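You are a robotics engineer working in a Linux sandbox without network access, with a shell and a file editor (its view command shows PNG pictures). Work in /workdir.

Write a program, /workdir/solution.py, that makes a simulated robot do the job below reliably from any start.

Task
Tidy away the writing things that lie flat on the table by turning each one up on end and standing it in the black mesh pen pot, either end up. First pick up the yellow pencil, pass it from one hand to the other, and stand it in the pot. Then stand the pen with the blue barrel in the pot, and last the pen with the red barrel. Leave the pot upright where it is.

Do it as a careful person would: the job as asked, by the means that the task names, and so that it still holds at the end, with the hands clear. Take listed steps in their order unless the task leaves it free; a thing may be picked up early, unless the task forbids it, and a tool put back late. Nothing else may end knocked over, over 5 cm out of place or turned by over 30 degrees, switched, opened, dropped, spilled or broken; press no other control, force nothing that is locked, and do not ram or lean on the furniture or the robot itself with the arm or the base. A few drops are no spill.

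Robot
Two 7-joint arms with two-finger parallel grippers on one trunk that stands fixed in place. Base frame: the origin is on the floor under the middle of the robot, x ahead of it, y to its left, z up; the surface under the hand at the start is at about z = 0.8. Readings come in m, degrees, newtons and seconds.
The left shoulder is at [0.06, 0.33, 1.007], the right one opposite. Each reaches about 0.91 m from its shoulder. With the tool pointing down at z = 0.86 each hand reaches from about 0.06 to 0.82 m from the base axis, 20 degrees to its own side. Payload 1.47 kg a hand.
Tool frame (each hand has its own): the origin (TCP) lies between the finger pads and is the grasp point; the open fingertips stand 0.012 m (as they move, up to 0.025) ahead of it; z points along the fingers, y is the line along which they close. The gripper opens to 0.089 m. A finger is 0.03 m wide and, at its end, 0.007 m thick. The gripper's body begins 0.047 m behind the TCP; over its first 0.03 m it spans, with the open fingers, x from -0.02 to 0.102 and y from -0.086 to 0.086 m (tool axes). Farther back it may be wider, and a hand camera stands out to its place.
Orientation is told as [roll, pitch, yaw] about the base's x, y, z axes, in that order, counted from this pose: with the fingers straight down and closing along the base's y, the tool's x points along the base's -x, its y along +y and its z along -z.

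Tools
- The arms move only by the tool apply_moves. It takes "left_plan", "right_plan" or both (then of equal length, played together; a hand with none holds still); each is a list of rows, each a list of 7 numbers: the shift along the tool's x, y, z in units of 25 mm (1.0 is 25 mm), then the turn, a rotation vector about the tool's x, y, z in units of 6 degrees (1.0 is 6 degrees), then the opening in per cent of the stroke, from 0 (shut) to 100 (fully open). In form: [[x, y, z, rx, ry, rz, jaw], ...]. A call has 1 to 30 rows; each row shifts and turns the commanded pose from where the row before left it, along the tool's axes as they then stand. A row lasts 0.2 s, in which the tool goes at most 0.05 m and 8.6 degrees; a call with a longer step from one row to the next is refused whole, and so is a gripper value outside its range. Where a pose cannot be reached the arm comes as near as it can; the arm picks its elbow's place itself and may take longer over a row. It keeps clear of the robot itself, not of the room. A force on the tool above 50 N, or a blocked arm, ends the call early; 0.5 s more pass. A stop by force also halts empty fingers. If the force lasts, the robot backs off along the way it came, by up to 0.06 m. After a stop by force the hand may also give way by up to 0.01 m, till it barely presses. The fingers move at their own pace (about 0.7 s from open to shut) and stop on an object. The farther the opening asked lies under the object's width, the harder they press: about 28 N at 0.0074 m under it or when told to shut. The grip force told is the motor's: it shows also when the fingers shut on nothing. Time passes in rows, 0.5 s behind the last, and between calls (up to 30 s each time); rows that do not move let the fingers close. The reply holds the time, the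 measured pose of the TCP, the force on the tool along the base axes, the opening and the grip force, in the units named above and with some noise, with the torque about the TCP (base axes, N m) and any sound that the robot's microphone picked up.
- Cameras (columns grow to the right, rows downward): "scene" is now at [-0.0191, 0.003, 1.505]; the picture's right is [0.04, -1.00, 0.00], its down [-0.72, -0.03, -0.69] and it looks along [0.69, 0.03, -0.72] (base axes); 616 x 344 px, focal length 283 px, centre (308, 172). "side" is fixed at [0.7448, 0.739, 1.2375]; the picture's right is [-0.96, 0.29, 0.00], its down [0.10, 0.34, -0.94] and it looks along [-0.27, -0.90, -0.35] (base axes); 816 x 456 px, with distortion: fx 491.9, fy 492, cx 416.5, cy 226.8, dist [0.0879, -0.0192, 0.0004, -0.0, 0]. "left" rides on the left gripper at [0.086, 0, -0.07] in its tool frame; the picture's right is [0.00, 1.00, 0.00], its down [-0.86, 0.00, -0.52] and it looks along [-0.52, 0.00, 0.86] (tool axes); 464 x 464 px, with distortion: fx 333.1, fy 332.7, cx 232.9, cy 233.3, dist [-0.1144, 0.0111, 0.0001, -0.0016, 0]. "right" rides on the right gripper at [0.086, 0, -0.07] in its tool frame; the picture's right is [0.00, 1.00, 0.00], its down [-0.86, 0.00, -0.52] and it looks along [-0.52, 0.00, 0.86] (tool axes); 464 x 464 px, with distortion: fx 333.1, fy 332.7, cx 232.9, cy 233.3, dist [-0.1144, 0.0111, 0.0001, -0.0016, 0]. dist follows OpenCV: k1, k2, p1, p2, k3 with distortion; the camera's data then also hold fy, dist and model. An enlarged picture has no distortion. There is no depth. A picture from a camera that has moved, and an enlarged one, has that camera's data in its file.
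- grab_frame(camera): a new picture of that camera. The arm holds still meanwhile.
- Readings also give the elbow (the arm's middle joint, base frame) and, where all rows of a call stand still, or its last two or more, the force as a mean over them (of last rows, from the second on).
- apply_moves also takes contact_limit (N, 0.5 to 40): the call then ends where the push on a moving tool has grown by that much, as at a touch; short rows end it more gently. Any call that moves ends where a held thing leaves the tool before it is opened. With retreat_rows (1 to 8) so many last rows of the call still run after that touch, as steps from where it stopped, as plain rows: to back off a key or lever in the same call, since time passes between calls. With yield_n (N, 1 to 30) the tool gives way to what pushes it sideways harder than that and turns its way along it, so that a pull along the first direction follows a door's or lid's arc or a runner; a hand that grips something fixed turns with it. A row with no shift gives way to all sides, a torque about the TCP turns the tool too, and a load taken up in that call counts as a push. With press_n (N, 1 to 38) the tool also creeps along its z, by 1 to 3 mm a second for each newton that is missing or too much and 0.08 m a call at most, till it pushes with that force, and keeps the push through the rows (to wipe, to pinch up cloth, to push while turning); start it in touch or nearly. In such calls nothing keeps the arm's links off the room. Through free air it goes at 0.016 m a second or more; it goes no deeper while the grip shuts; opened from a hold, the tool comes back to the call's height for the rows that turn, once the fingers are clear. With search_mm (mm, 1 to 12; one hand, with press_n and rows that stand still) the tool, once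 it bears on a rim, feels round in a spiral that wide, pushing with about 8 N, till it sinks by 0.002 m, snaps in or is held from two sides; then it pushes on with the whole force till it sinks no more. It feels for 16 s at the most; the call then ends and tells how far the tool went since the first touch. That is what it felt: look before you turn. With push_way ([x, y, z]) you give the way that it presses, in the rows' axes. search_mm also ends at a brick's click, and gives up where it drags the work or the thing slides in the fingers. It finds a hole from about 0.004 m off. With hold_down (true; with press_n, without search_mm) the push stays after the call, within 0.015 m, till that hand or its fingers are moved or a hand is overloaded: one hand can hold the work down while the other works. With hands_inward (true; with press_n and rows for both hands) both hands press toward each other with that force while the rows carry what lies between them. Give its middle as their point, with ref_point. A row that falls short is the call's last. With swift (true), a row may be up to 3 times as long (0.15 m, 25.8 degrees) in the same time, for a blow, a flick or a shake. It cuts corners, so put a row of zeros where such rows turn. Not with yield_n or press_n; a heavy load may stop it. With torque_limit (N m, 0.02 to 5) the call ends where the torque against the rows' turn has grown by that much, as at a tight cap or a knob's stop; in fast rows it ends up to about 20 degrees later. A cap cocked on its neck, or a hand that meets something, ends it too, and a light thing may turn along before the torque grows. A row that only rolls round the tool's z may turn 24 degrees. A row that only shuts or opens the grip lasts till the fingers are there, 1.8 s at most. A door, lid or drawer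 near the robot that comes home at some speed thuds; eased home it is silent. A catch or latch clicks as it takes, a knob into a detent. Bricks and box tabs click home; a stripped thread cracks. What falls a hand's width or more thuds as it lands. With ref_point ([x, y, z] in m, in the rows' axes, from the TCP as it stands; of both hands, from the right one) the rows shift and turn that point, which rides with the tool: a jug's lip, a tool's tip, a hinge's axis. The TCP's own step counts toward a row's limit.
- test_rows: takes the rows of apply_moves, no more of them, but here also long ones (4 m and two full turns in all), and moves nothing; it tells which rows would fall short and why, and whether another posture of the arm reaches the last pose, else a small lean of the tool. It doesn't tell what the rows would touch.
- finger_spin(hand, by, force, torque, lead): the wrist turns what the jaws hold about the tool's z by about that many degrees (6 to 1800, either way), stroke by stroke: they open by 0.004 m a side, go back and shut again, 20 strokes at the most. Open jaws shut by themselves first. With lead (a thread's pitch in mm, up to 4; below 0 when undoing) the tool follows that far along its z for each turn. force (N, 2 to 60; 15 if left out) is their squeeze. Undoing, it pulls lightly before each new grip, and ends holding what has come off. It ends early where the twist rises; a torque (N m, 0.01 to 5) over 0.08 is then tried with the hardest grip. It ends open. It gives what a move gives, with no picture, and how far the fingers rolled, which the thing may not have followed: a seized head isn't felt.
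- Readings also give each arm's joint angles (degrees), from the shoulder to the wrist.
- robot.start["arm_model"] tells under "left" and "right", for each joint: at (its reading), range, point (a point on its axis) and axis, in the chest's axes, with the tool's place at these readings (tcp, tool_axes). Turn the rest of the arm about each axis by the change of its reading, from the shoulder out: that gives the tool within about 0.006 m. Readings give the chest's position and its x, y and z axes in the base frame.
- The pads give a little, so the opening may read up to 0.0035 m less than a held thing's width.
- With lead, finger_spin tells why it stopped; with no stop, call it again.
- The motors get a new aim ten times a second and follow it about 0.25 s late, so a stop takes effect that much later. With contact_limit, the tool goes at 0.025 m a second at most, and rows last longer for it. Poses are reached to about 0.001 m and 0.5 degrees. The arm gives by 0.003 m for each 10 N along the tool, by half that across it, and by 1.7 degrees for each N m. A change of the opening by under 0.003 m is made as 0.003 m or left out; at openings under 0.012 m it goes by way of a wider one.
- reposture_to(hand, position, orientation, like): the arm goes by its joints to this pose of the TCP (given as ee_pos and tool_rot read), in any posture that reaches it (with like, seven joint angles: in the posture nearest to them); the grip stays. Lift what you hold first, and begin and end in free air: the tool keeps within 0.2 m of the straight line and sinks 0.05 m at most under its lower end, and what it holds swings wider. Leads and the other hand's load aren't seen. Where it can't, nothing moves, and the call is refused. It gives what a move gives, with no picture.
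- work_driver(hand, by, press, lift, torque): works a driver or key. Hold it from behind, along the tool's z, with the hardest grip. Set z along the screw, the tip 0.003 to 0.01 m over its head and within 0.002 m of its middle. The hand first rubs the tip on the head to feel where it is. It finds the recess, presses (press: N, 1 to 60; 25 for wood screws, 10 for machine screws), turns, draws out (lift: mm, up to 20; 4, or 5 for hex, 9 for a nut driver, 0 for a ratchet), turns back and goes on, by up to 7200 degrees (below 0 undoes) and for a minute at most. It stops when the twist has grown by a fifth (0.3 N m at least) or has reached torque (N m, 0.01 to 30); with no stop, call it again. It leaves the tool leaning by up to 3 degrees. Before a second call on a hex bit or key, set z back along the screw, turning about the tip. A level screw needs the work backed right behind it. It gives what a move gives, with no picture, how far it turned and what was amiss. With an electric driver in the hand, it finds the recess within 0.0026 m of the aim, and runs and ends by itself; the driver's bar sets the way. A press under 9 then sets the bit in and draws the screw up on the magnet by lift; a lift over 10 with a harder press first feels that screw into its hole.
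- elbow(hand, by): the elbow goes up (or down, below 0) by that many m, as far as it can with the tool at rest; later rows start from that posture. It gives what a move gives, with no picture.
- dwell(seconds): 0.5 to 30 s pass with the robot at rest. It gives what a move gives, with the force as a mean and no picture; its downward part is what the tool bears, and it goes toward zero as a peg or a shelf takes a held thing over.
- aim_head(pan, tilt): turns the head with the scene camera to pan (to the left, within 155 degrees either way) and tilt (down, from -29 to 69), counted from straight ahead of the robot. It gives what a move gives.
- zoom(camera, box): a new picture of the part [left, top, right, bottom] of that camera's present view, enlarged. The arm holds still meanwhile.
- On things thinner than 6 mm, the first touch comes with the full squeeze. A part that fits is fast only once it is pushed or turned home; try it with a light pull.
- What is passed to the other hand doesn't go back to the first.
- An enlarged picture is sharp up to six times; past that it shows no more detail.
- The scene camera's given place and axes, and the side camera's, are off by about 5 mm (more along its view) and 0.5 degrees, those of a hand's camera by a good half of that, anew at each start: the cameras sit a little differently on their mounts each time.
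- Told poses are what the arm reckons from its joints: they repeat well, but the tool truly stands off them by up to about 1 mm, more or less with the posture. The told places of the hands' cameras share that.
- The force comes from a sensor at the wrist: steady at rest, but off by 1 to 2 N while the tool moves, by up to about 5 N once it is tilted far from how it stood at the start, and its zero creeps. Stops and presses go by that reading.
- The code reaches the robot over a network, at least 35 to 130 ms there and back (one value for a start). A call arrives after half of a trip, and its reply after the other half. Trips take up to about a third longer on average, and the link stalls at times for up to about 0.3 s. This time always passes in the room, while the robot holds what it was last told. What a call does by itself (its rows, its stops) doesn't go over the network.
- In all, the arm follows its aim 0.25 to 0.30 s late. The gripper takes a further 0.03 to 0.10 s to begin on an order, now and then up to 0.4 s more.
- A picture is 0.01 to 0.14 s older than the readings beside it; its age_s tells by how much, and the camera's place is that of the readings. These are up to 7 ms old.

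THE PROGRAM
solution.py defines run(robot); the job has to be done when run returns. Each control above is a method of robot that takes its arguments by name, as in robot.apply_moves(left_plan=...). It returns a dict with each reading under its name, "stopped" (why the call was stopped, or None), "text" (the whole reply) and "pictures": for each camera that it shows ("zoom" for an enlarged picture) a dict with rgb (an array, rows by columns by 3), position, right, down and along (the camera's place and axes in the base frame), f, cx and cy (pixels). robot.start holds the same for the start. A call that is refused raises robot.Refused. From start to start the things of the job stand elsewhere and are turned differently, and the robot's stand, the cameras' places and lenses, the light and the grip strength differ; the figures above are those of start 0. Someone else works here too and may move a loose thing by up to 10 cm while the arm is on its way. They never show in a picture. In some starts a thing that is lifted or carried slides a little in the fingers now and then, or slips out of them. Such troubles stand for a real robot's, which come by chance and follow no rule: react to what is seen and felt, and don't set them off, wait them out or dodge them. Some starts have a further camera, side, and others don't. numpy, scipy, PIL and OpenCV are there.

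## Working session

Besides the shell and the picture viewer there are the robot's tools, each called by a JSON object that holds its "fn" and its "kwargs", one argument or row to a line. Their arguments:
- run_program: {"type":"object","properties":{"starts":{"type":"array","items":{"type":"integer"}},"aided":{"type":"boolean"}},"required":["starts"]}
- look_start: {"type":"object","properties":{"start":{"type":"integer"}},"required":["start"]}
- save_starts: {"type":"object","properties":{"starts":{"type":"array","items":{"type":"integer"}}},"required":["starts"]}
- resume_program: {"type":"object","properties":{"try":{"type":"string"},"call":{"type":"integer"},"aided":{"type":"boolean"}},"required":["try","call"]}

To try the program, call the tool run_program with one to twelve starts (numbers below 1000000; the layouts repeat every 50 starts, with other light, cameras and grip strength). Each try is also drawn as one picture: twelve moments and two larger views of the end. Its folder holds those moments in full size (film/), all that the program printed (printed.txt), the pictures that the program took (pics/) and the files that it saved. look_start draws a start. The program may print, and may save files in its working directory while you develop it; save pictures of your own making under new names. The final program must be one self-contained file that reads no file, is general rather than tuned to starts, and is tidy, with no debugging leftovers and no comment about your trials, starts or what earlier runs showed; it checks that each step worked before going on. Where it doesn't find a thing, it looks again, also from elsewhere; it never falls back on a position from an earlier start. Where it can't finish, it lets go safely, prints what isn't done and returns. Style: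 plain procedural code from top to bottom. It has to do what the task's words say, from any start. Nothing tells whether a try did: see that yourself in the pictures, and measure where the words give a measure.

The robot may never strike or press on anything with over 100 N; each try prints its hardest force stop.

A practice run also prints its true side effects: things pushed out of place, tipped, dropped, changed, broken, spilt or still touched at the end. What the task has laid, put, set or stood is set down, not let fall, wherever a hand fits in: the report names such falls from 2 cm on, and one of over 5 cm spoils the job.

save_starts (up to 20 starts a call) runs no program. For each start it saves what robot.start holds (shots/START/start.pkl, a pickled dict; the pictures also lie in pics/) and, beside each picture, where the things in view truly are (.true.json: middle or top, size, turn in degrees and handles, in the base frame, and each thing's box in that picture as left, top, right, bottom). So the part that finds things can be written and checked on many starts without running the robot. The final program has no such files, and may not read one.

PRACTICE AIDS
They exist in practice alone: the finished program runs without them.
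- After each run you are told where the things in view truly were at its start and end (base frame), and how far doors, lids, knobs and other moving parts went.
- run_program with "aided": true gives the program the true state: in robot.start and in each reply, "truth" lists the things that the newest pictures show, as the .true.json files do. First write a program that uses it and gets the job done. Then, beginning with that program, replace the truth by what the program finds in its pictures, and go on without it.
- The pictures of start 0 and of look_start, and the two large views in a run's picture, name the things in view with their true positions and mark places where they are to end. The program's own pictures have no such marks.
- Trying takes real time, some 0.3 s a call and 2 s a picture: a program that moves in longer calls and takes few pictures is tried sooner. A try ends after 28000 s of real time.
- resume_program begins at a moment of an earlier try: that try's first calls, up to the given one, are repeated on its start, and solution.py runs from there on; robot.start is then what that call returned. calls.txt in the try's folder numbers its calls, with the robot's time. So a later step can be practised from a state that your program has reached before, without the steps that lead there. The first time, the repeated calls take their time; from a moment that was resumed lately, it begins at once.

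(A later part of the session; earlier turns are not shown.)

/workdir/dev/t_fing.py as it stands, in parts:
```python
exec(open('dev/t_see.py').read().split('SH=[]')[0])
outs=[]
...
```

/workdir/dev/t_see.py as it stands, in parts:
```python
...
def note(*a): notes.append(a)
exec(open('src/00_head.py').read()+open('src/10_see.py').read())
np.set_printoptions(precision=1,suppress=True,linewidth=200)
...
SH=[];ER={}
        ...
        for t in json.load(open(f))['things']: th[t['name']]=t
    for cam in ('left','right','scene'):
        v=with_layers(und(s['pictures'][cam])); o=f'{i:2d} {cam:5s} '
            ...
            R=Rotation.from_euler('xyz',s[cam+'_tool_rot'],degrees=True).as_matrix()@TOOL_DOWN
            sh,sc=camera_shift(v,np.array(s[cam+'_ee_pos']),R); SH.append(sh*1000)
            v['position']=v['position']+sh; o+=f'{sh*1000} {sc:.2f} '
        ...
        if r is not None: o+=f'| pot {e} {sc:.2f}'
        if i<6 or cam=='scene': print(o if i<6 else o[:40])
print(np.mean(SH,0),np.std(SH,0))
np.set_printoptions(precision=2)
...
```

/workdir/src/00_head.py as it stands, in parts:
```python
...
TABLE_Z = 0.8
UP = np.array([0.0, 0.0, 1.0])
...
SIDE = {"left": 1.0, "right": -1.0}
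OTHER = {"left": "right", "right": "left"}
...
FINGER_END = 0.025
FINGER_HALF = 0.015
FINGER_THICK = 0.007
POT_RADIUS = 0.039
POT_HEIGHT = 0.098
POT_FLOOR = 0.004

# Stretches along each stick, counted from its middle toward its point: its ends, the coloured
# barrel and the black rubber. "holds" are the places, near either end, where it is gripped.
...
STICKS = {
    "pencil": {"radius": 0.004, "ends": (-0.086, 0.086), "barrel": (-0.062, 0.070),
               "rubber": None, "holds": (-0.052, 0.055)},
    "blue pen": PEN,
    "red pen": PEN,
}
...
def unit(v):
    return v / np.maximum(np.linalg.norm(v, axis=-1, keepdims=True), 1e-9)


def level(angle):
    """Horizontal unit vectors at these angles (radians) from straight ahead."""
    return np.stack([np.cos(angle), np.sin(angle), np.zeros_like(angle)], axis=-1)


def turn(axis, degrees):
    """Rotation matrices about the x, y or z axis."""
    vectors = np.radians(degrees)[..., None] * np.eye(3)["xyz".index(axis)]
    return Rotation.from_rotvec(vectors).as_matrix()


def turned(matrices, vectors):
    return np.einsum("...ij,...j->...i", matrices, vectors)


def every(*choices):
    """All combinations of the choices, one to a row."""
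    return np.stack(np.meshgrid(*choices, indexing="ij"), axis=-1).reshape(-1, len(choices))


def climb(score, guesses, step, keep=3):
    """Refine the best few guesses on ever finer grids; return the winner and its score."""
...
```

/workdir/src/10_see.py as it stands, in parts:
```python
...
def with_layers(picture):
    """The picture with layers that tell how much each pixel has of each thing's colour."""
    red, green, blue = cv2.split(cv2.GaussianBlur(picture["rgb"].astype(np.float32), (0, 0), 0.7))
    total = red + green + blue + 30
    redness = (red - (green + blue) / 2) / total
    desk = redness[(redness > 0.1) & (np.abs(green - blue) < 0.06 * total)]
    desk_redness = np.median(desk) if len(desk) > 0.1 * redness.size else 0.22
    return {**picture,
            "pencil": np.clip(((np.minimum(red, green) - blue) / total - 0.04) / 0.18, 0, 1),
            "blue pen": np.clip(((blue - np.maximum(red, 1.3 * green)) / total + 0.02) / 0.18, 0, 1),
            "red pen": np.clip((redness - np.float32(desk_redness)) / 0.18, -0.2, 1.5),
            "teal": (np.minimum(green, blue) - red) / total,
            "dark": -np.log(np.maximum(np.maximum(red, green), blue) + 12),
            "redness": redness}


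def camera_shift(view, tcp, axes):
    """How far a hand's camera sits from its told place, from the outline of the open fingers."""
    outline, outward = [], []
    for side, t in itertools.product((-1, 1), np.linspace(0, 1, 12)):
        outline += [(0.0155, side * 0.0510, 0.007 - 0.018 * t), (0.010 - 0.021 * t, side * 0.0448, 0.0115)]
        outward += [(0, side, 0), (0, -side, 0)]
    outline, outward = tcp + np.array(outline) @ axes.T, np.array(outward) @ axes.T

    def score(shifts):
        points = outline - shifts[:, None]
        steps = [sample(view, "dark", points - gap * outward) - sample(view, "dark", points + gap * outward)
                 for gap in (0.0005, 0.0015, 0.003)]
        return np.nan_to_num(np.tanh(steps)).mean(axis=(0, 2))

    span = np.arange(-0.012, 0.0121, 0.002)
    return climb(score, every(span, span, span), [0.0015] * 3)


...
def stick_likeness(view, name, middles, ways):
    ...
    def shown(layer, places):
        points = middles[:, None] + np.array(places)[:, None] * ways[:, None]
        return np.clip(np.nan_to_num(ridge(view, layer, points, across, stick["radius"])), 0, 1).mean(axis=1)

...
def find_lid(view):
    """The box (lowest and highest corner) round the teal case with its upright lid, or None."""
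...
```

View /workdir/dev/g.png

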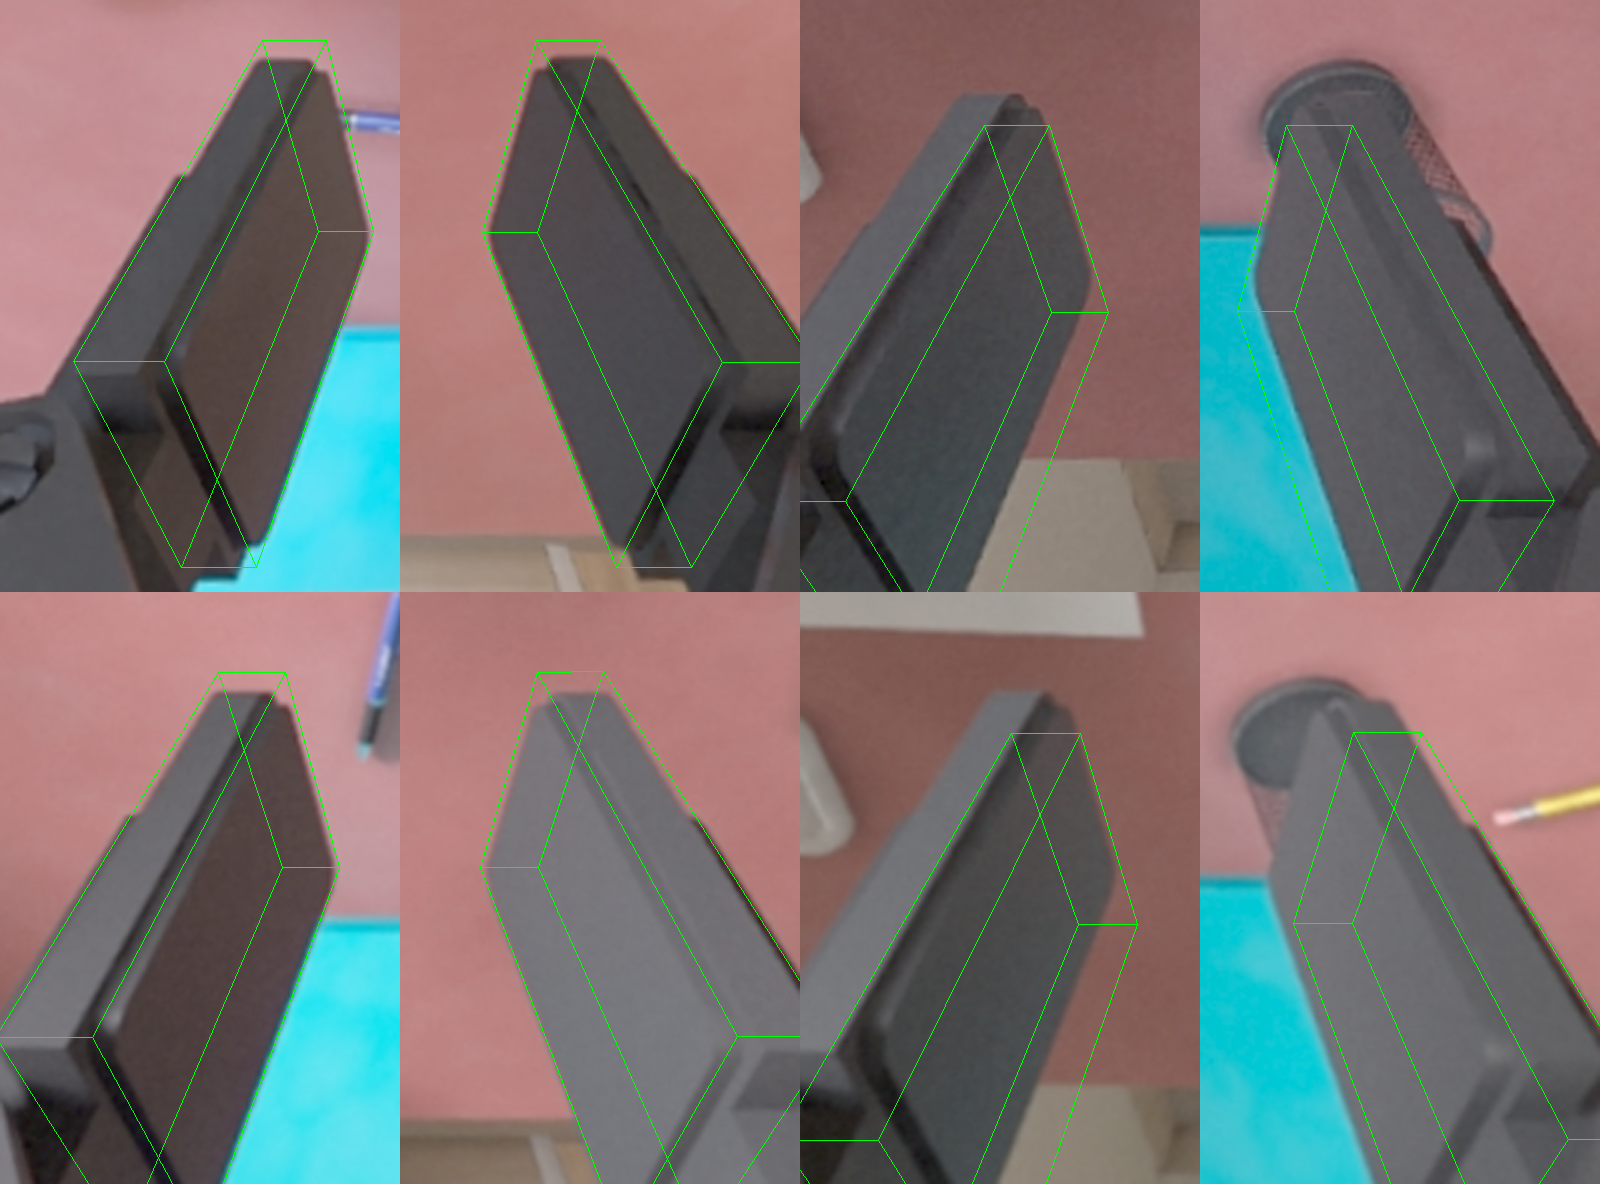

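```bash
cd /workdir; python3 - <<'E'
import re
p='src/10_see.py'; s=open(p).read()
s=s.replace('''    total = red + green + blue + 30
''','''    total = red + green + blue + 30
    most, least = np.max([red, green, blue], axis=0) + 12, np.min([red, green, blue], axis=0) + 12
''')
s=s.replace('''"dark": -np.log(np.maximum(np.maximum(red, green), blue) + 12),''','''"black": 1.5 * least / most - np.log(most),''')
s=s.replace('"dark"','"black"')
a=s.index('        outline += ['); b=s.index('    outline, outward = tcp')
s=s[:a]+'''        outline += [(0.0150, side * 0.0507, 0.006 - 0.010 * t), (0.0135, side * (0.0465 + 0.003 * t), 0.0112),
                    (0.010 - 0.020 * t, side * 0.0444, 0.0108), (-0.0142, side * 0.0444, 0.006 - 0.020 * t)]
        outward += [(0, side, 0), (0.7, 0, 0.7), (0, -side, 0), (0, -side, 0)]
'''+s[b:]
s=s.replace("for gap in (0.0005, 0.0015, 0.003)","for gap in (0.0004, 0.001, 0.0025)")
s=s.replace("return climb(score, every(span, span, span), [0.0015] * 3)","return climb(score, every(span, span, span), [0.0015] * 3, keep=5)")
s=s.replace('across, stick["radius"])), 0, 1)','across, stick["radius"] + 0.0007)), 0, 1)')
open(p,'w').write(s)
p='dev/t_see.py'; s=open(p).read()
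s=s.replace("if i<6 or cam=='scene': print(o if i<6 else o[:40])","if i<4: print(o)").replace("for cam in ('left','right','scene')","for cam in ('left','right')").replace("SH.append(sh*1000)","SH.append([*sh*1000,sc*100])").replace("np.std(SH,0))","np.std(SH,0),np.min(SH,0),np.max(SH,0))")
open(p,'w').write(s)
E
python3 dev/t_see.py
```

```text
 0 left  [ 0.1 -3.5  4.7] 0.85 | pen [1.  3.2 0.5] 0.69 | blu [  6.7  50.7 179.7] 0.34 | pot [-2.6  1.9] 1.02
 0 right [-3.7  1.4  3.6] 0.84 | pen [  -0.3    4.7 -179. ] 0.70 | blu [-3.9 -2.2 -0.6] 0.74 
 1 left  [-1.4 -1.5 -0.2] 0.80 | pen [-2.2  2.  -0.1] 0.66 
 1 right [ 1.3  4.2 -2. ] 0.59 | blu [ 0.5 -0.5 -0.4] 0.77 | red [-0.2  2.6 -1.1] 0.69 | pot [-3.7 -4.1] 0.35
 2 left  [-0.2 -0.9 -1.2] 0.81 | pen [ 12.1   1.9 179.8] 0.67 | blu [2.8 0.1 0.5] 0.43 | red [ 4.   3.6 -1.6] 0.52 | pot [-0.1 -0.3] 0.87
 2 right [2.2 2.6 5. ] 0.73 | pen [ 2.5 -2.7 -0.6] 0.78 | blu [ 1.6 -3.5  0.3] 0.46 | red [ 3.9 -0.8 -1.9] 0.48 | pot [-2.5 -5.6] 0.33
 3 left  [ 3.4 -1.1  2.3] 0.76 
 3 right [-0.1  1.7 -0.5] 0.66 | pen [ 41.4 -85.9 178. ] 0.26 | blu [ 3.1 -2.4 -0.8] 0.64 | red [ 5.8  1.8 -1.7] 0.54 
[ 1.2  0.2 -0.2 75.5] [2.3 2.  2.8 7.3] [-4.3 -4.5 -5.5 52.2] [ 6.5  4.2  6.7 89.4]
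(False, 'pencil') 25 23 mean [ 0.4  -2.17  0.13] std [3.08 7.3  0.49] good [0.25 0.48 0.69 0.81] bad [0.71 0.72 0.72 0.77 0.78]
(False, 'blue pen') 52 48 mean [ 0.89 -0.8  -0.56] std [2.34 2.35 1.06] good [0.05 0.41 0.56 0.81] bad [0.17 0.2  0.24 0.26 0.34]
(False, 'red pen') 60 46 mean [ 1.21  0.37 -0.94] std [2.3  2.68 0.88] good [0.08 0.29 0.52 0.73] bad [0.12 0.12 0.15 0.15 0.3 ]
(False, 'pot') 67 57 mean [-2.93 -0.42  0.  ] std [2.41 2.24 0.  ] good [0.18 0.34 0.68 1.03] bad [0.2  0.22 0.22 0.22 0.23]
```

```bash
cd /workdir; cat > src/20_plan.py <<'E'
# ---------------------------------------------------------------- the arms and the room round them

def arm_frames(job, hand, joints):
    """For rows of joint angles: each joint's point and axis, the TCP and the tool's axes."""
    model = job["arms"][hand]
    rotation = np.tile(np.array(job["now"]["chest axes"]).T, (len(joints), 1, 1))
    origin = np.array(job["now"]["chest position"])
    points, axes = [], []
    for angles, at, point, axis in zip(joints.T, model["at"], model["point"], model["axis"]):
        points.append(origin + rotation @ point)
        axes.append(rotation @ axis)
        rotation = rotation @ Rotation.from_rotvec(np.outer(angles - at, axis), degrees=True).as_matrix()
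        origin = points[-1] - rotation @ point
    return (np.stack(points, axis=1), np.stack(axes, axis=1),
            origin + rotation @ model["tcp"], rotation @ np.array(model["tool_axes"]).T)


def postures(job, hand, tcps, tools):
    """Elbow-up joint angles for rows of tool poses, and how awkward each is (inf: out of reach)."""
    model = job["arms"][hand]
    low, high = np.array(model["range"]).T
    low[3] = ELBOW_STRAIGHT
    reach = tcps - 0.25 * tools[:, :, 2] - model["point"][0]
    rest = np.tile([0.0, 10.0, -15.0, 90.0, 0.0, 70.0, 0.0], (len(tcps), 1))
    rest[:, 0] = 15 - SIDE[hand] * np.degrees(np.arctan2(reach[:, 1], reach[:, 0]))
    joints = rest.copy()
    for step in range(30):
        points, axes, tcp, tool = arm_frames(job, hand, joints)
        miss = np.hstack([tcps - tcp, 0.2 * (tools[:, :, 2] - tool[:, :, 2])])
        slopes = np.concatenate([np.cross(axes, tcp[:, None] - points),
                                 0.2 * np.cross(axes, tool[:, None, :, 2])], axis=2)
        jacobian = slopes.transpose(0, 2, 1)
        relax = np.radians(rest - joints) * (0.2 if step < 20 else 0.0)
        pull = np.linalg.solve(jacobian @ slopes + 1e-4 * np.eye(6), (miss - turned(jacobian, relax))[..., None])
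        change = np.degrees(relax + turned(slopes, pull[..., 0]))
        change /= np.maximum(1, np.abs(change).max(axis=1, keepdims=True) / 20)
        joints = np.clip(joints + change, low, high)
    spin = np.arctan2(np.sum(np.cross(tool[:, :, 0], tools[:, :, 0]) * axes[:, 6], axis=1),
                      np.sum(tool[:, :, 0] * tools[:, :, 0], axis=1))
    joints[:, 6] = (joints[:, 6] + np.degrees(spin) + 180) % 360 - 180
    excess = [(ELBOW_STRAIGHT + 15 - joints[:, 3]) / 15, (joints[:, 3] - 150) / 10,
              (np.abs(joints[:, 4]) - 70) / 25, (30 - joints[:, 5]) / 12, (np.abs(joints[:, 6]) - 140) / 12]
    strain = np.sum(np.maximum(excess, 0) ** 2, axis=0)
    return joints, np.where(np.linalg.norm(miss, axis=1) < 0.001, strain, np.inf)


def stick_points(name, middle, way):
    """Points along a stick, from its back end to its point."""
    return middle[..., None, :] + np.linspace(*STICKS[name]["ends"], 15)[:, None] * way[..., None, :]


def hand_balls(opening):
    """Balls (x, y, z, radius; tool frame) that fill out a hand, from the fingers to the wrist."""
    balls = [(0.092, 0, -0.082, 0.021), (0.055, 0, -0.107, 0.012), (-0.042, 0, -0.101, 0.027),
             (0, 0, -0.165, 0.043), (0, 0, -0.205, 0.046), (0, 0, -0.245, 0.052)]
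    for side in (-1, 1):
        pad = side * opening / 2
        balls += [(x, pad + side * 0.0035, z, 0.005) for x in (-0.011, 0, 0.011) for z in (0.021, 0.009, -0.006)]
        balls += [(0, pad + side * 0.007, 0.008, 0.007), (0, pad + side * 0.012, -0.021, 0.015),
                  (0, pad + side * 0.027, -0.035, 0.014), (0, pad + side * 0.042, -0.045, 0.012),
                  (0, side * 0.027, -0.068, 0.028), (0, 0, -0.068, 0.027),
                  (0, side * 0.020, -0.100, 0.034), (0, side * 0.010, -0.130, 0.039)]
    return np.array(balls)


def free_distance(job, points, but=None):
    """Distance from the points to the pot's wall, the lid and every stick that is not in a hand."""
    offset = points - job["pot"]
    distances = [np.hypot(np.linalg.norm(offset[..., :2], axis=-1) - POT_RADIUS,
                          np.maximum(offset[..., 2] - POT_HEIGHT, 0)) - 0.002]
    for low, high in job["boxes"]:
        outside = np.maximum(low - points, points - high)
        distances.append(np.linalg.norm(np.maximum(outside, 0), axis=-1)
                         + np.minimum(outside.max(axis=-1), 0) - BOX_MARGIN)
    for name, (middle, way) in {**job["lying"], **job["standing"]}.items():
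        if name != but:
            nearest = middle + np.clip((points - middle) @ way, *STICKS[name]["ends"])[..., None] * way
            distances.append(np.linalg.norm(points - nearest, axis=-1) - STICKS[name]["radius"])
    return np.min(distances, axis=0)


def assess(job, hand, tcps, tools, opening, held=None, but=None):
    """For rows of tool poses: the arm's strain, and the room left round the arm and what it holds."""
    joints, strain = postures(job, hand, tcps, tools)
    balls = hand_balls(opening)
    if held is not None:
        name = held[0]
        balls = np.vstack([balls, np.insert(stick_points(*held), 3, STICKS[name]["radius"], axis=1)])
    points = arm_frames(job, hand, joints)[0]
    forearm = points[:, None, 5] + np.linspace(0, 0.6, 4)[:, None] * (points[:, None, 3] - points[:, None, 5])
    centres = np.concatenate([tcps[:, None] + turned(tools[:, None], balls[:, :3]), forearm], axis=1)
    radii = np.append(balls[:, 3], [0.06] * 4)
    over_table = np.where(radii > 0.02, centres[..., 2] - TABLE_Z, np.inf)
    return strain, (np.minimum(free_distance(job, centres, but), over_table) - radii).min(axis=1)


def path_cost(job, hand, tcps, tools, offsets, opening, held=None, but=None):
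    """The cost of each pose together with its way in, which leads through the offsets."""
    stations = np.concatenate([tcps + offset for offset in offsets])
    strain, room = assess(job, hand, stations, np.tile(tools, (len(offsets), 1, 1)), opening, held, but)
    return strain.reshape(len(offsets), -1).max(axis=0) + tightness(room.reshape(len(offsets), -1).min(axis=0))


def tightness(room):
    return np.where(room > 0.001, 8 * np.exp(-np.maximum(room, 0) / 0.008), np.inf)


# ---------------------------------------------------------------- choosing poses

def stick_frames(ahead, away):
    """Tool axes of an untilted hand: x along the stick's long part, z away from the hand."""
    ahead, away = np.broadcast_arrays(ahead, away)
    return np.stack([ahead, np.cross(away, ahead), away], axis=-1)


def grip_points(tilts, depths):
    """Where a stick's axis crosses the pads (tool frame), so deep behind their foremost corner."""
    angles = np.radians(tilts)
    return np.stack([depths * np.sin(angles) - FINGER_HALF * np.clip(tilts / 15, -1, 1),
                     0 * angles, FINGER_END - depths * np.cos(angles)], axis=-1)


def in_tool(name, middle, way, tcp, tool):
    return name, (middle - tcp) @ tool, way @ tool


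def long_part(held):
    """Of a held stick: the hand's tilt against it, and its far end in the tool frame."""
    name, middle, way = held
    back, point = (middle + end * way for end in STICKS[name]["ends"])
    foot, ahead = (point, way) if way @ [1, 0, 1] > 0 else (back, -way)
    return np.degrees(np.arctan2(ahead[2], ahead[0])), foot


def plan_stand(job, hand, held):
    """The best pose to stand a held stick in the pot, leaning a little away from the hand."""
    tilt, foot = long_part(held)
    heading, lean, ahead, aside = every(SIDE[hand] * np.arange(-45, 106, 15), (0, 8, 16),
                                        (-0.016, -0.004), (-0.016, 0, 0.016)).T
    forward, slant = level(np.radians(heading)), np.radians(lean)[:, None]
    tools = stick_frames(-np.cos(slant) * UP - np.sin(slant) * forward,
                         np.cos(slant) * forward - np.sin(slant) * UP) @ turn("y", tilt)
    spots = ahead[:, None] * forward + aside[:, None] * np.cross(UP, forward) + (POT_FLOOR + SET_GAP) * UP
    tcps = job["pot"] + spots - tools @ foot
    heights = [height * UP for height in np.linspace(0, HOVER, 5)]
    cost = path_cost(job, hand, tcps, tools, heights, LET_GO, held) + (16 - lean) / 12 + 15 * np.abs(aside)
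    best = cost.argmin()
    return {"cost": cost[best], "spot": spots[best], "forward": forward[best],
            "frame": tools[best] @ turn("y", -tilt)}


def plan_grasp(job, hand, name, middle, way, tilt_costs, anyhow=False):
    """The best grip on a lying stick. With anyhow, it need only serve to shift it along the table."""
    stick = STICKS[name]
    rolls = np.arange(-16, 17, 4) if anyhow else (-4, 0, 4)
    inward = (-0.01, 0.015, 0.04, 0.065, 0.09) if anyhow else (0,)
    sign, tilt, roll, inward = every((1, -1), list(tilt_costs), rolls, inward).T
    places = np.where(sign > 0, *stick["holds"]) + sign * inward
    tools = stick_frames(sign[:, None] * way, -UP) @ turn("x", roll) @ turn("y", tilt)
    plans = []
    for play, price in ((0.018, 0.0), (0.010, 0.5)):
        opening = 2 * stick["radius"] + 0.002 + play
        depths = stick["radius"] - (opening / 2 + FINGER_THICK) * np.abs(np.sin(np.radians(roll)))
        tcps = middle + places[:, None] * way - turned(tools, grip_points(tilt, depths))
        cost = path_cost(job, hand, tcps, tools, [height * UP for height in (0, 0.03, 0.06)], opening, but=name)
        cost += np.array([tilt_costs[t] for t in tilt]) + price + np.abs(roll) * 25 * opening + 0.3 * (sign < 0)
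        best = cost.argmin()
        plans.append({"cost": cost[best], "hand": hand, "tcp": tcps[best], "tool": tools[best],
                      "opening": opening, "anyhow": anyhow,
                      "held": in_tool(name, middle, way, tcps[best], tools[best]),
                      "dbg": (sign[best], tilt[best], roll[best], inward[best], play)})
    return min(plans, key=lambda plan: plan["cost"])


def standing_costs(job, hand, name):
    """For each tilt of the grip, what it would cost this hand to stand the stick in the pot."""
    costs = {}
    for tilt, price in TILTS.items():
        way = turn("y", -tilt)[:, 0]
        middle = grip_points(tilt, STICKS[name]["radius"]) - STICKS[name]["holds"][0] * way
        costs[tilt] = price + plan_stand(job, hand, (name, middle, way))["cost"]
    return costs


def taking_pose(name, middle, way, giver_tcp, giver_tool, tilts):
    """The pose that takes a stick by the end which the other hand leaves free, pads parallel to its pads."""
    toward = np.sign(np.sum((giver_tcp - middle) * way, axis=-1))
    ahead = toward[..., None] * way
    tools = stick_frames(ahead, np.cross(giver_tool[..., 1], ahead)) @ turn("y", tilts)
    places = np.where(toward > 0, *STICKS[name]["holds"])
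    return middle + places[..., None] * way - turned(tools, grip_points(tilts, TAKE_DEPTH)), tools


def plan_pass(job, giver, tilt_costs):
    """Where the giving hand offers its stick, and at which tilt the other hand takes it."""
    held = name, middle, way = job["held"][giver]
    x, y, z, heading, tilt = every((0.48, 0.56), (-0.15, 0, 0.15), TABLE_Z + np.array([0.08, 0.16]),
                                   -SIDE[giver] * np.array([70, 90, 110]), list(tilt_costs)).T
    middles = np.column_stack([x, y, z])
    tools = stick_frames(level(np.radians(heading)), -UP) @ turn("y", long_part(held)[0])
    tcps = middles - tools @ middle
    taker_tcps, taker_tools = taking_pose(name, middles, tools @ way, tcps, tools, tilt)
    balls = hand_balls(TAKE_OPENING)
    between = ((tcps[:, None] + turned(tools[:, None], balls[:, :3]))[:, None]
               - (taker_tcps[:, None] + turned(taker_tools[:, None], balls[:, :3]))[:, :, None])
    room = (np.linalg.norm(between, axis=-1) - balls[:, 3] - balls[:, 3, None]).min(axis=(1, 2))
    cost = (path_cost(job, giver, tcps, tools, [0, -0.06 * tools[:, :, 2]], TAKE_OPENING, held)
            + path_cost(job, OTHER[giver], taker_tcps, taker_tools, [0, -0.06 * taker_tools[:, :, 2]], TAKE_OPENING)
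            + tightness(room) + np.array([tilt_costs[t] for t in tilt]) + 5 * (z - TABLE_Z) + np.abs(y)
            + np.exp(-free_distance(job, stick_points(name, middles, tools @ way) * [1, 1, 0]
                                    + TABLE_Z * UP).min(axis=1) / 0.04))
    best = cost.argmin()
    return {"cost": cost[best], "tcp": tcps[best], "tool": tools[best], "tilt": tilt[best],
            "dbg": (x[best], y[best], z[best], heading[best], tilt[best], room[best])}


E
python3 - <<'E'
p='/workdir/src/00_head.py'; s=open(p).read()
s=s.replace('''# Stretches along''','''ELBOW_STRAIGHT = 35                     # the elbow joint's angle when the arm is all but stretched
BOX_MARGIN = 0.015                      # kept round tall things, whose place is known only roughly
TILTS = {25: 0.5, 35: 0.0, 45: 0.3}     # tilts of the hand against a stick, and their costs
TAKE_DEPTH = 0.012                      # how deep the taking hand's pads reach round the pencil
TAKE_OPENING = 0.032
LET_GO = 0.022                          # the opening that frees a stick in the pot
SET_GAP = 0.003                         # between a stick's foot and the pot's floor as it is let go
HOVER = POT_HEIGHT + 0.015              # the way down from over the rim

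# Stretches along''')
open(p,'w').write(s)
E
cat > dev/t_plan.py <<'E'
import pickle,json,glob,time,sys
def note(*a): pass
exec(''.join(open(f).read() for f in sorted(glob.glob('src/[012]*.py'))))
np.set_printoptions(precision=2,suppress=True,linewidth=200)
NM={'pencil':'pencil','blue pen':'blue ballpoint pen','red pen':'red ballpoint pen'}
def load(i):
    s=pickle.load(open(f'shots/{i}/start.pkl','rb'))
    th={}
    for f in glob.glob(f'shots/{i}/pics/*.true.json'):
        for t in json.load(open(f))['things']: th[t['name']]=t
    lo,hi=find_lid(with_layers(s['pictures']['scene']))
    x=0.755+0.05*np.clip(round((lo[0]-0.776)/0.05),0,2); y=0.145+0.05*round((hi[1]-0.137)/0.05)
    return dict(arms=s['arm_model'],now=s,pot=np.array(th['pen pot']['centre'][:2]+[0.8]),boxes=[(np.array([x,y-0.34,0.8]),np.array([x+0.3,y,1.07]))],standing={},held={},
      lying={n:(np.array(th[m]['centre']),level(np.radians(th[m]['yaw']))) for n,m in NM.items()})
f=lambda t:' '.join('%g'%round(float(x),3) for x in t)
if __name__=='__main__':
  for i in range(40):
    job=load(i); o=f'{i:2d}'; t0=time.time()
    for n in NM:
        h='left' if n=='pencil' else 'right'
        tc=standing_costs(job,'right',n)
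        g=plan_grasp(job,h,n,*job['lying'][n],TILTS if n=='pencil' else tc)
        if g['cost']>15:
            g=plan_grasp(job,h,n,*job['lying'][n],{t:0 for t in (-30,-15,0,15,30,45)},True); o+=' ANY'
            job['lying'].pop(n); o+=f" | {n[:3]} {g['cost']:.1f} [{f(g['dbg'])}]"; continue
        job['lying'].pop(n)
        o+=f" | {n[:3]} {g['cost']:.1f} [{f(g['dbg'][:3])}]"
        held=g['held']
        if n=='pencil':
            job['held'][h]=held; p=plan_pass(job,h,tc); o+=f" pass {p['cost']:.1f} {p['tilt']:.0f}"
            m,w=p['tcp']+p['tool']@held[1],p['tool']@held[2]
            held=in_tool(n,m,w,*taking_pose(n,m,w,p['tcp'],p['tool'],p['tilt']))
        st=plan_stand(job,'right',held); o+=f" st {st['cost']:.1f} {np.degrees(np.arctan2(*st['forward'][1::-1])):.0f} {np.degrees(np.arccos(-st['frame'][2,0].clip(-1,1))):.0f}"
        foot=job['pot']+st['spot']; w=unit(job['pot']+0.033*st['forward']+0.098*UP-foot); job['standing'][n]=(foot+0.07*w,w)
    print(o,f'{time.time()-t0:.0f}s')
E
python3 dev/t_plan.py
```

```text
 0 | pen 0.0 [1 35 0] pass 3.0 45 st 2.2 15 0 | blu 6.8 [-1 25 0] st 6.0 -0 16 | red 7.7 [1 25 0] st 7.2 -0 16 1s
 1 | pen 7.4 [1 25 0] pass 3.9 45 st 1.5 -0 0 | blu 12.5 [1 25 0] st 6.0 -15 16 | red 8.4 [-1 35 0] st 7.0 -0 16 1s
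 2 | pen 0.8 [1 45 0] pass 1.6 35 st 1.0 -0 16 | blu 7.0 [1 45 0] st 6.4 -0 16 | red 11.0 [-1 25 0] st 7.2 -15 16 1s
 3 | pen 0.3 [-1 35 0] pass 2.5 45 st 1.5 -0 0 | blu 6.2 [1 35 0] st 6.1 -0 16 | red 10.5 [-1 25 0] st 7.2 -15 16 1s
 4 | pen 1.4 [-1 25 0] pass 3.4 45 st 1.0 -30 16 | blu 10.1 [1 25 0] st 7.2 -30 16 | red 6.8 [1 45 0] st 6.4 -30 16 1s
 5 | pen 3.3 [-1 25 4] pass 3.7 45 st 1.5 -15 0 | blu 6.1 [-1 45 0] st 5.5 45 8 | red 12.4 [-1 25 0] st 7.1 -30 8 1s
 6 | pen 0.3 [-1 35 0] pass 1.8 45 st 1.0 -15 16 | blu 11.1 [1 25 0] st 7.2 -30 16 | red 6.8 [1 45 0] st 6.4 -15 16 1s
 7 | pen 2.7 [1 25 0] pass 3.4 45 st 1.0 -30 16 | blu 7.0 [1 45 0] st 6.4 -15 16 | red 6.8 [1 45 0] st 6.4 -30 16 1s
 8 | pen 4.3 [-1 25 0] pass 3.2 45 st 1.0 -15 16 ANY | blu inf [1 -30 -16 -0.01 0.018] | red 7.1 [-1 45 0] st 6.4 -30 16 1s
 9 | pen 0.4 [-1 35 0] pass 2.6 45 st 1.9 -0 8 | blu 7.1 [1 35 0] st 7.0 -15 16 | red 9.7 [-1 25 0] st 7.2 -15 16 1s
10 | pen 0.0 [1 35 0] pass 2.5 45 st 1.5 -15 0 | blu 6.3 [-1 35 0] st 5.9 -30 16 | red 7.1 [1 45 0] st 6.4 -15 16 1s
11 | pen 0.3 [-1 35 0] pass 2.4 45 st 1.5 -0 0 | blu 7.6 [1 25 0] st 6.6 -15 16 | red 7.4 [-1 35 0] st 7.1 -0 16 1s
12 | pen 0.3 [-1 35 0] pass 2.3 45 st 1.0 -30 16 | blu 6.9 [1 45 0] st 6.4 -30 16 | red 7.2 [1 35 0] st 7.0 -15 16 1s
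13 | pen 0.0 [1 35 0] pass 3.1 45 st 2.5 45 0 | blu 8.9 [-1 25 0] st 5.2 -0 16 | red 7.8 [1 35 0] st 7.8 -0 8 1s
14 | pen 0.3 [1 35 0] pass 2.5 45 st 1.0 -30 16 ANY | blu 1.0 [1 0 0 -0.01 0.018] | red 6.8 [1 45 0] st 6.4 -30 16 1s
15 | pen 0.0 [1 35 0] pass 2.6 45 st 1.6 -0 0 | blu 8.2 [-1 35 0] st 5.9 45 16 | red 7.4 [1 35 0] st 7.4 -15 8 1s
16 | pen 1.0 [-1 45 0] pass 1.6 35 st 1.0 -30 16 | blu 6.8 [1 45 0] st 6.4 -30 16 | red 9.7 [-1 45 0] st 6.4 -15 16 1s
17 | pen 0.0 [1 35 0] pass 2.3 45 st 1.6 -0 0 | blu 8.1 [-1 25 0] st 5.9 -15 16 | red 7.1 [1 35 0] st 7.0 -0 16 1s
18 | pen 0.9 [1 25 0] pass 3.5 45 st 1.0 -30 16 | blu 7.2 [-1 45 0] st 6.4 -15 16 | red 12.0 [-1 25 0] st 7.2 -30 16 1s
19 | pen 0.3 [-1 35 0] pass 2.7 45 st 1.9 -0 0 | blu 8.8 [-1 25 0] st 5.9 -15 16 | red 7.1 [1 35 0] st 7.1 -0 16 1s
20 | pen 2.4 [1 35 0] pass 2.2 45 st 1.0 -30 16 ANY | blu inf [1 -30 -16 -0.01 0.018] | red 12.2 [-1 25 0] st 7.2 -30 16 1s
21 | pen 2.4 [1 25 0] pass 3.5 45 st 1.1 -15 8 | blu 6.1 [1 35 0] st 5.9 -30 16 | red 6.8 [1 45 0] st 6.4 -15 16 1s
22 ANY | pen 2.6 [1 15 -4 0.09 0.01] | blu 9.4 [-1 45 0] st 1.1 -30 16 | red 11.0 [-1 25 0] st 7.2 -30 16 1s
23 | pen 0.3 [-1 35 0] pass 1.9 45 st 1.0 -30 16 | blu 7.1 [-1 45 0] st 6.4 -15 16 | red 6.8 [1 45 0] st 6.4 -30 16 1s
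24 | pen 0.0 [1 35 0] pass 2.5 45 st 1.0 -15 16 | blu 8.9 [1 35 0] st 7.0 -60 16 | red 12.7 [-1 25 0] st 7.2 -15 16 1s
25 | pen 0.0 [1 35 0] pass 2.0 45 st 1.1 -0 8 | blu 6.8 [1 35 0] st 5.7 45 16 | red 8.6 [1 35 0] st 7.1 -30 8 1s
26 | pen 0.3 [-1 35 0] pass 1.9 45 st 1.0 -15 16 | blu 10.7 [-1 25 0] st 7.2 -30 16 | red 9.2 [1 35 0] st 7.0 -15 16 1s
27 | pen 0.0 [1 35 0] pass 2.6 45 st 1.5 -0 0 ANY | blu inf [1 -30 -16 -0.01 0.018] | red 8.7 [-1 25 0] st 5.9 -15 16 1s
28 | pen 0.9 [-1 35 0] pass 2.0 45 st 1.0 -30 16 | blu 7.1 [-1 45 0] st 6.4 -30 16 | red 13.6 [-1 25 0] st 7.2 -45 16 1s
29 | pen 5.7 [-1 35 0] pass 1.9 45 st 1.0 -0 16 | blu 13.8 [1 25 4] st inf 45 0 | red 8.7 [-1 35 0] st 7.0 -15 16 1s
30 | pen 0.0 [1 35 0] pass 1.9 45 st 1.0 -30 16 ANY | blu 10.7 [1 45 12 -0.01 0.01] | red 7.2 [-1 45 0] st 6.4 -30 16 1s
31 | pen 1.0 [1 25 0] pass 4.0 45 st 1.5 -0 0 | blu 6.8 [-1 35 0] st 6.1 -0 16 | red 7.4 [-1 35 0] st 7.0 -0 16 1s
32 | pen 0.1 [1 35 0] pass 2.8 45 st 1.9 15 0 | blu 7.8 [-1 25 0] st 6.6 -0 8 | red 7.9 [1 35 0] st 7.9 15 8 1s
33 ANY | pen 4.6 [1 15 -8 0.09 0.01] | blu 1.1 [1 35 0] st 1.1 -30 16 | red 6.8 [1 45 0] st 6.4 -15 16 1s
34 | pen 7.7 [1 35 0] pass 2.0 45 st 1.0 -30 16 | blu 7.1 [1 45 0] st 6.4 -30 16 | red 8.6 [1 45 0] st 6.4 -45 16 1s
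35 | pen 0.2 [1 35 0] pass 2.2 45 st 1.0 -15 16 | blu 6.8 [1 45 0] st 6.4 -15 16 | red 8.2 [-1 35 0] st 7.0 -30 16 1s
36 | pen 0.0 [1 35 0] pass 1.9 45 st 1.0 -15 16 | blu 11.5 [1 25 0] st 7.2 -30 16 | red 6.8 [1 45 0] st 6.4 -15 16 1s
37 | pen 0.0 [1 35 0] pass 1.8 45 st 1.0 -15 16 ANY | blu 9.7 [-1 15 -12 0.09 0.01] | red 6.8 [1 45 0] st 6.4 -30 16 1s
38 | pen 0.3 [-1 35 0] pass 1.9 45 st 1.0 -15 16 | blu 8.0 [1 45 0] st 6.4 -30 16 | red 7.9 [1 35 0] st 7.0 -15 16 1s
39 | pen 0.0 [1 35 0] pass 2.0 45 st 1.1 -15 8 | blu 5.3 [1 45 0] st 4.8 45 8 | red 12.3 [1 25 0] st 7.1 -30 8 1s
```

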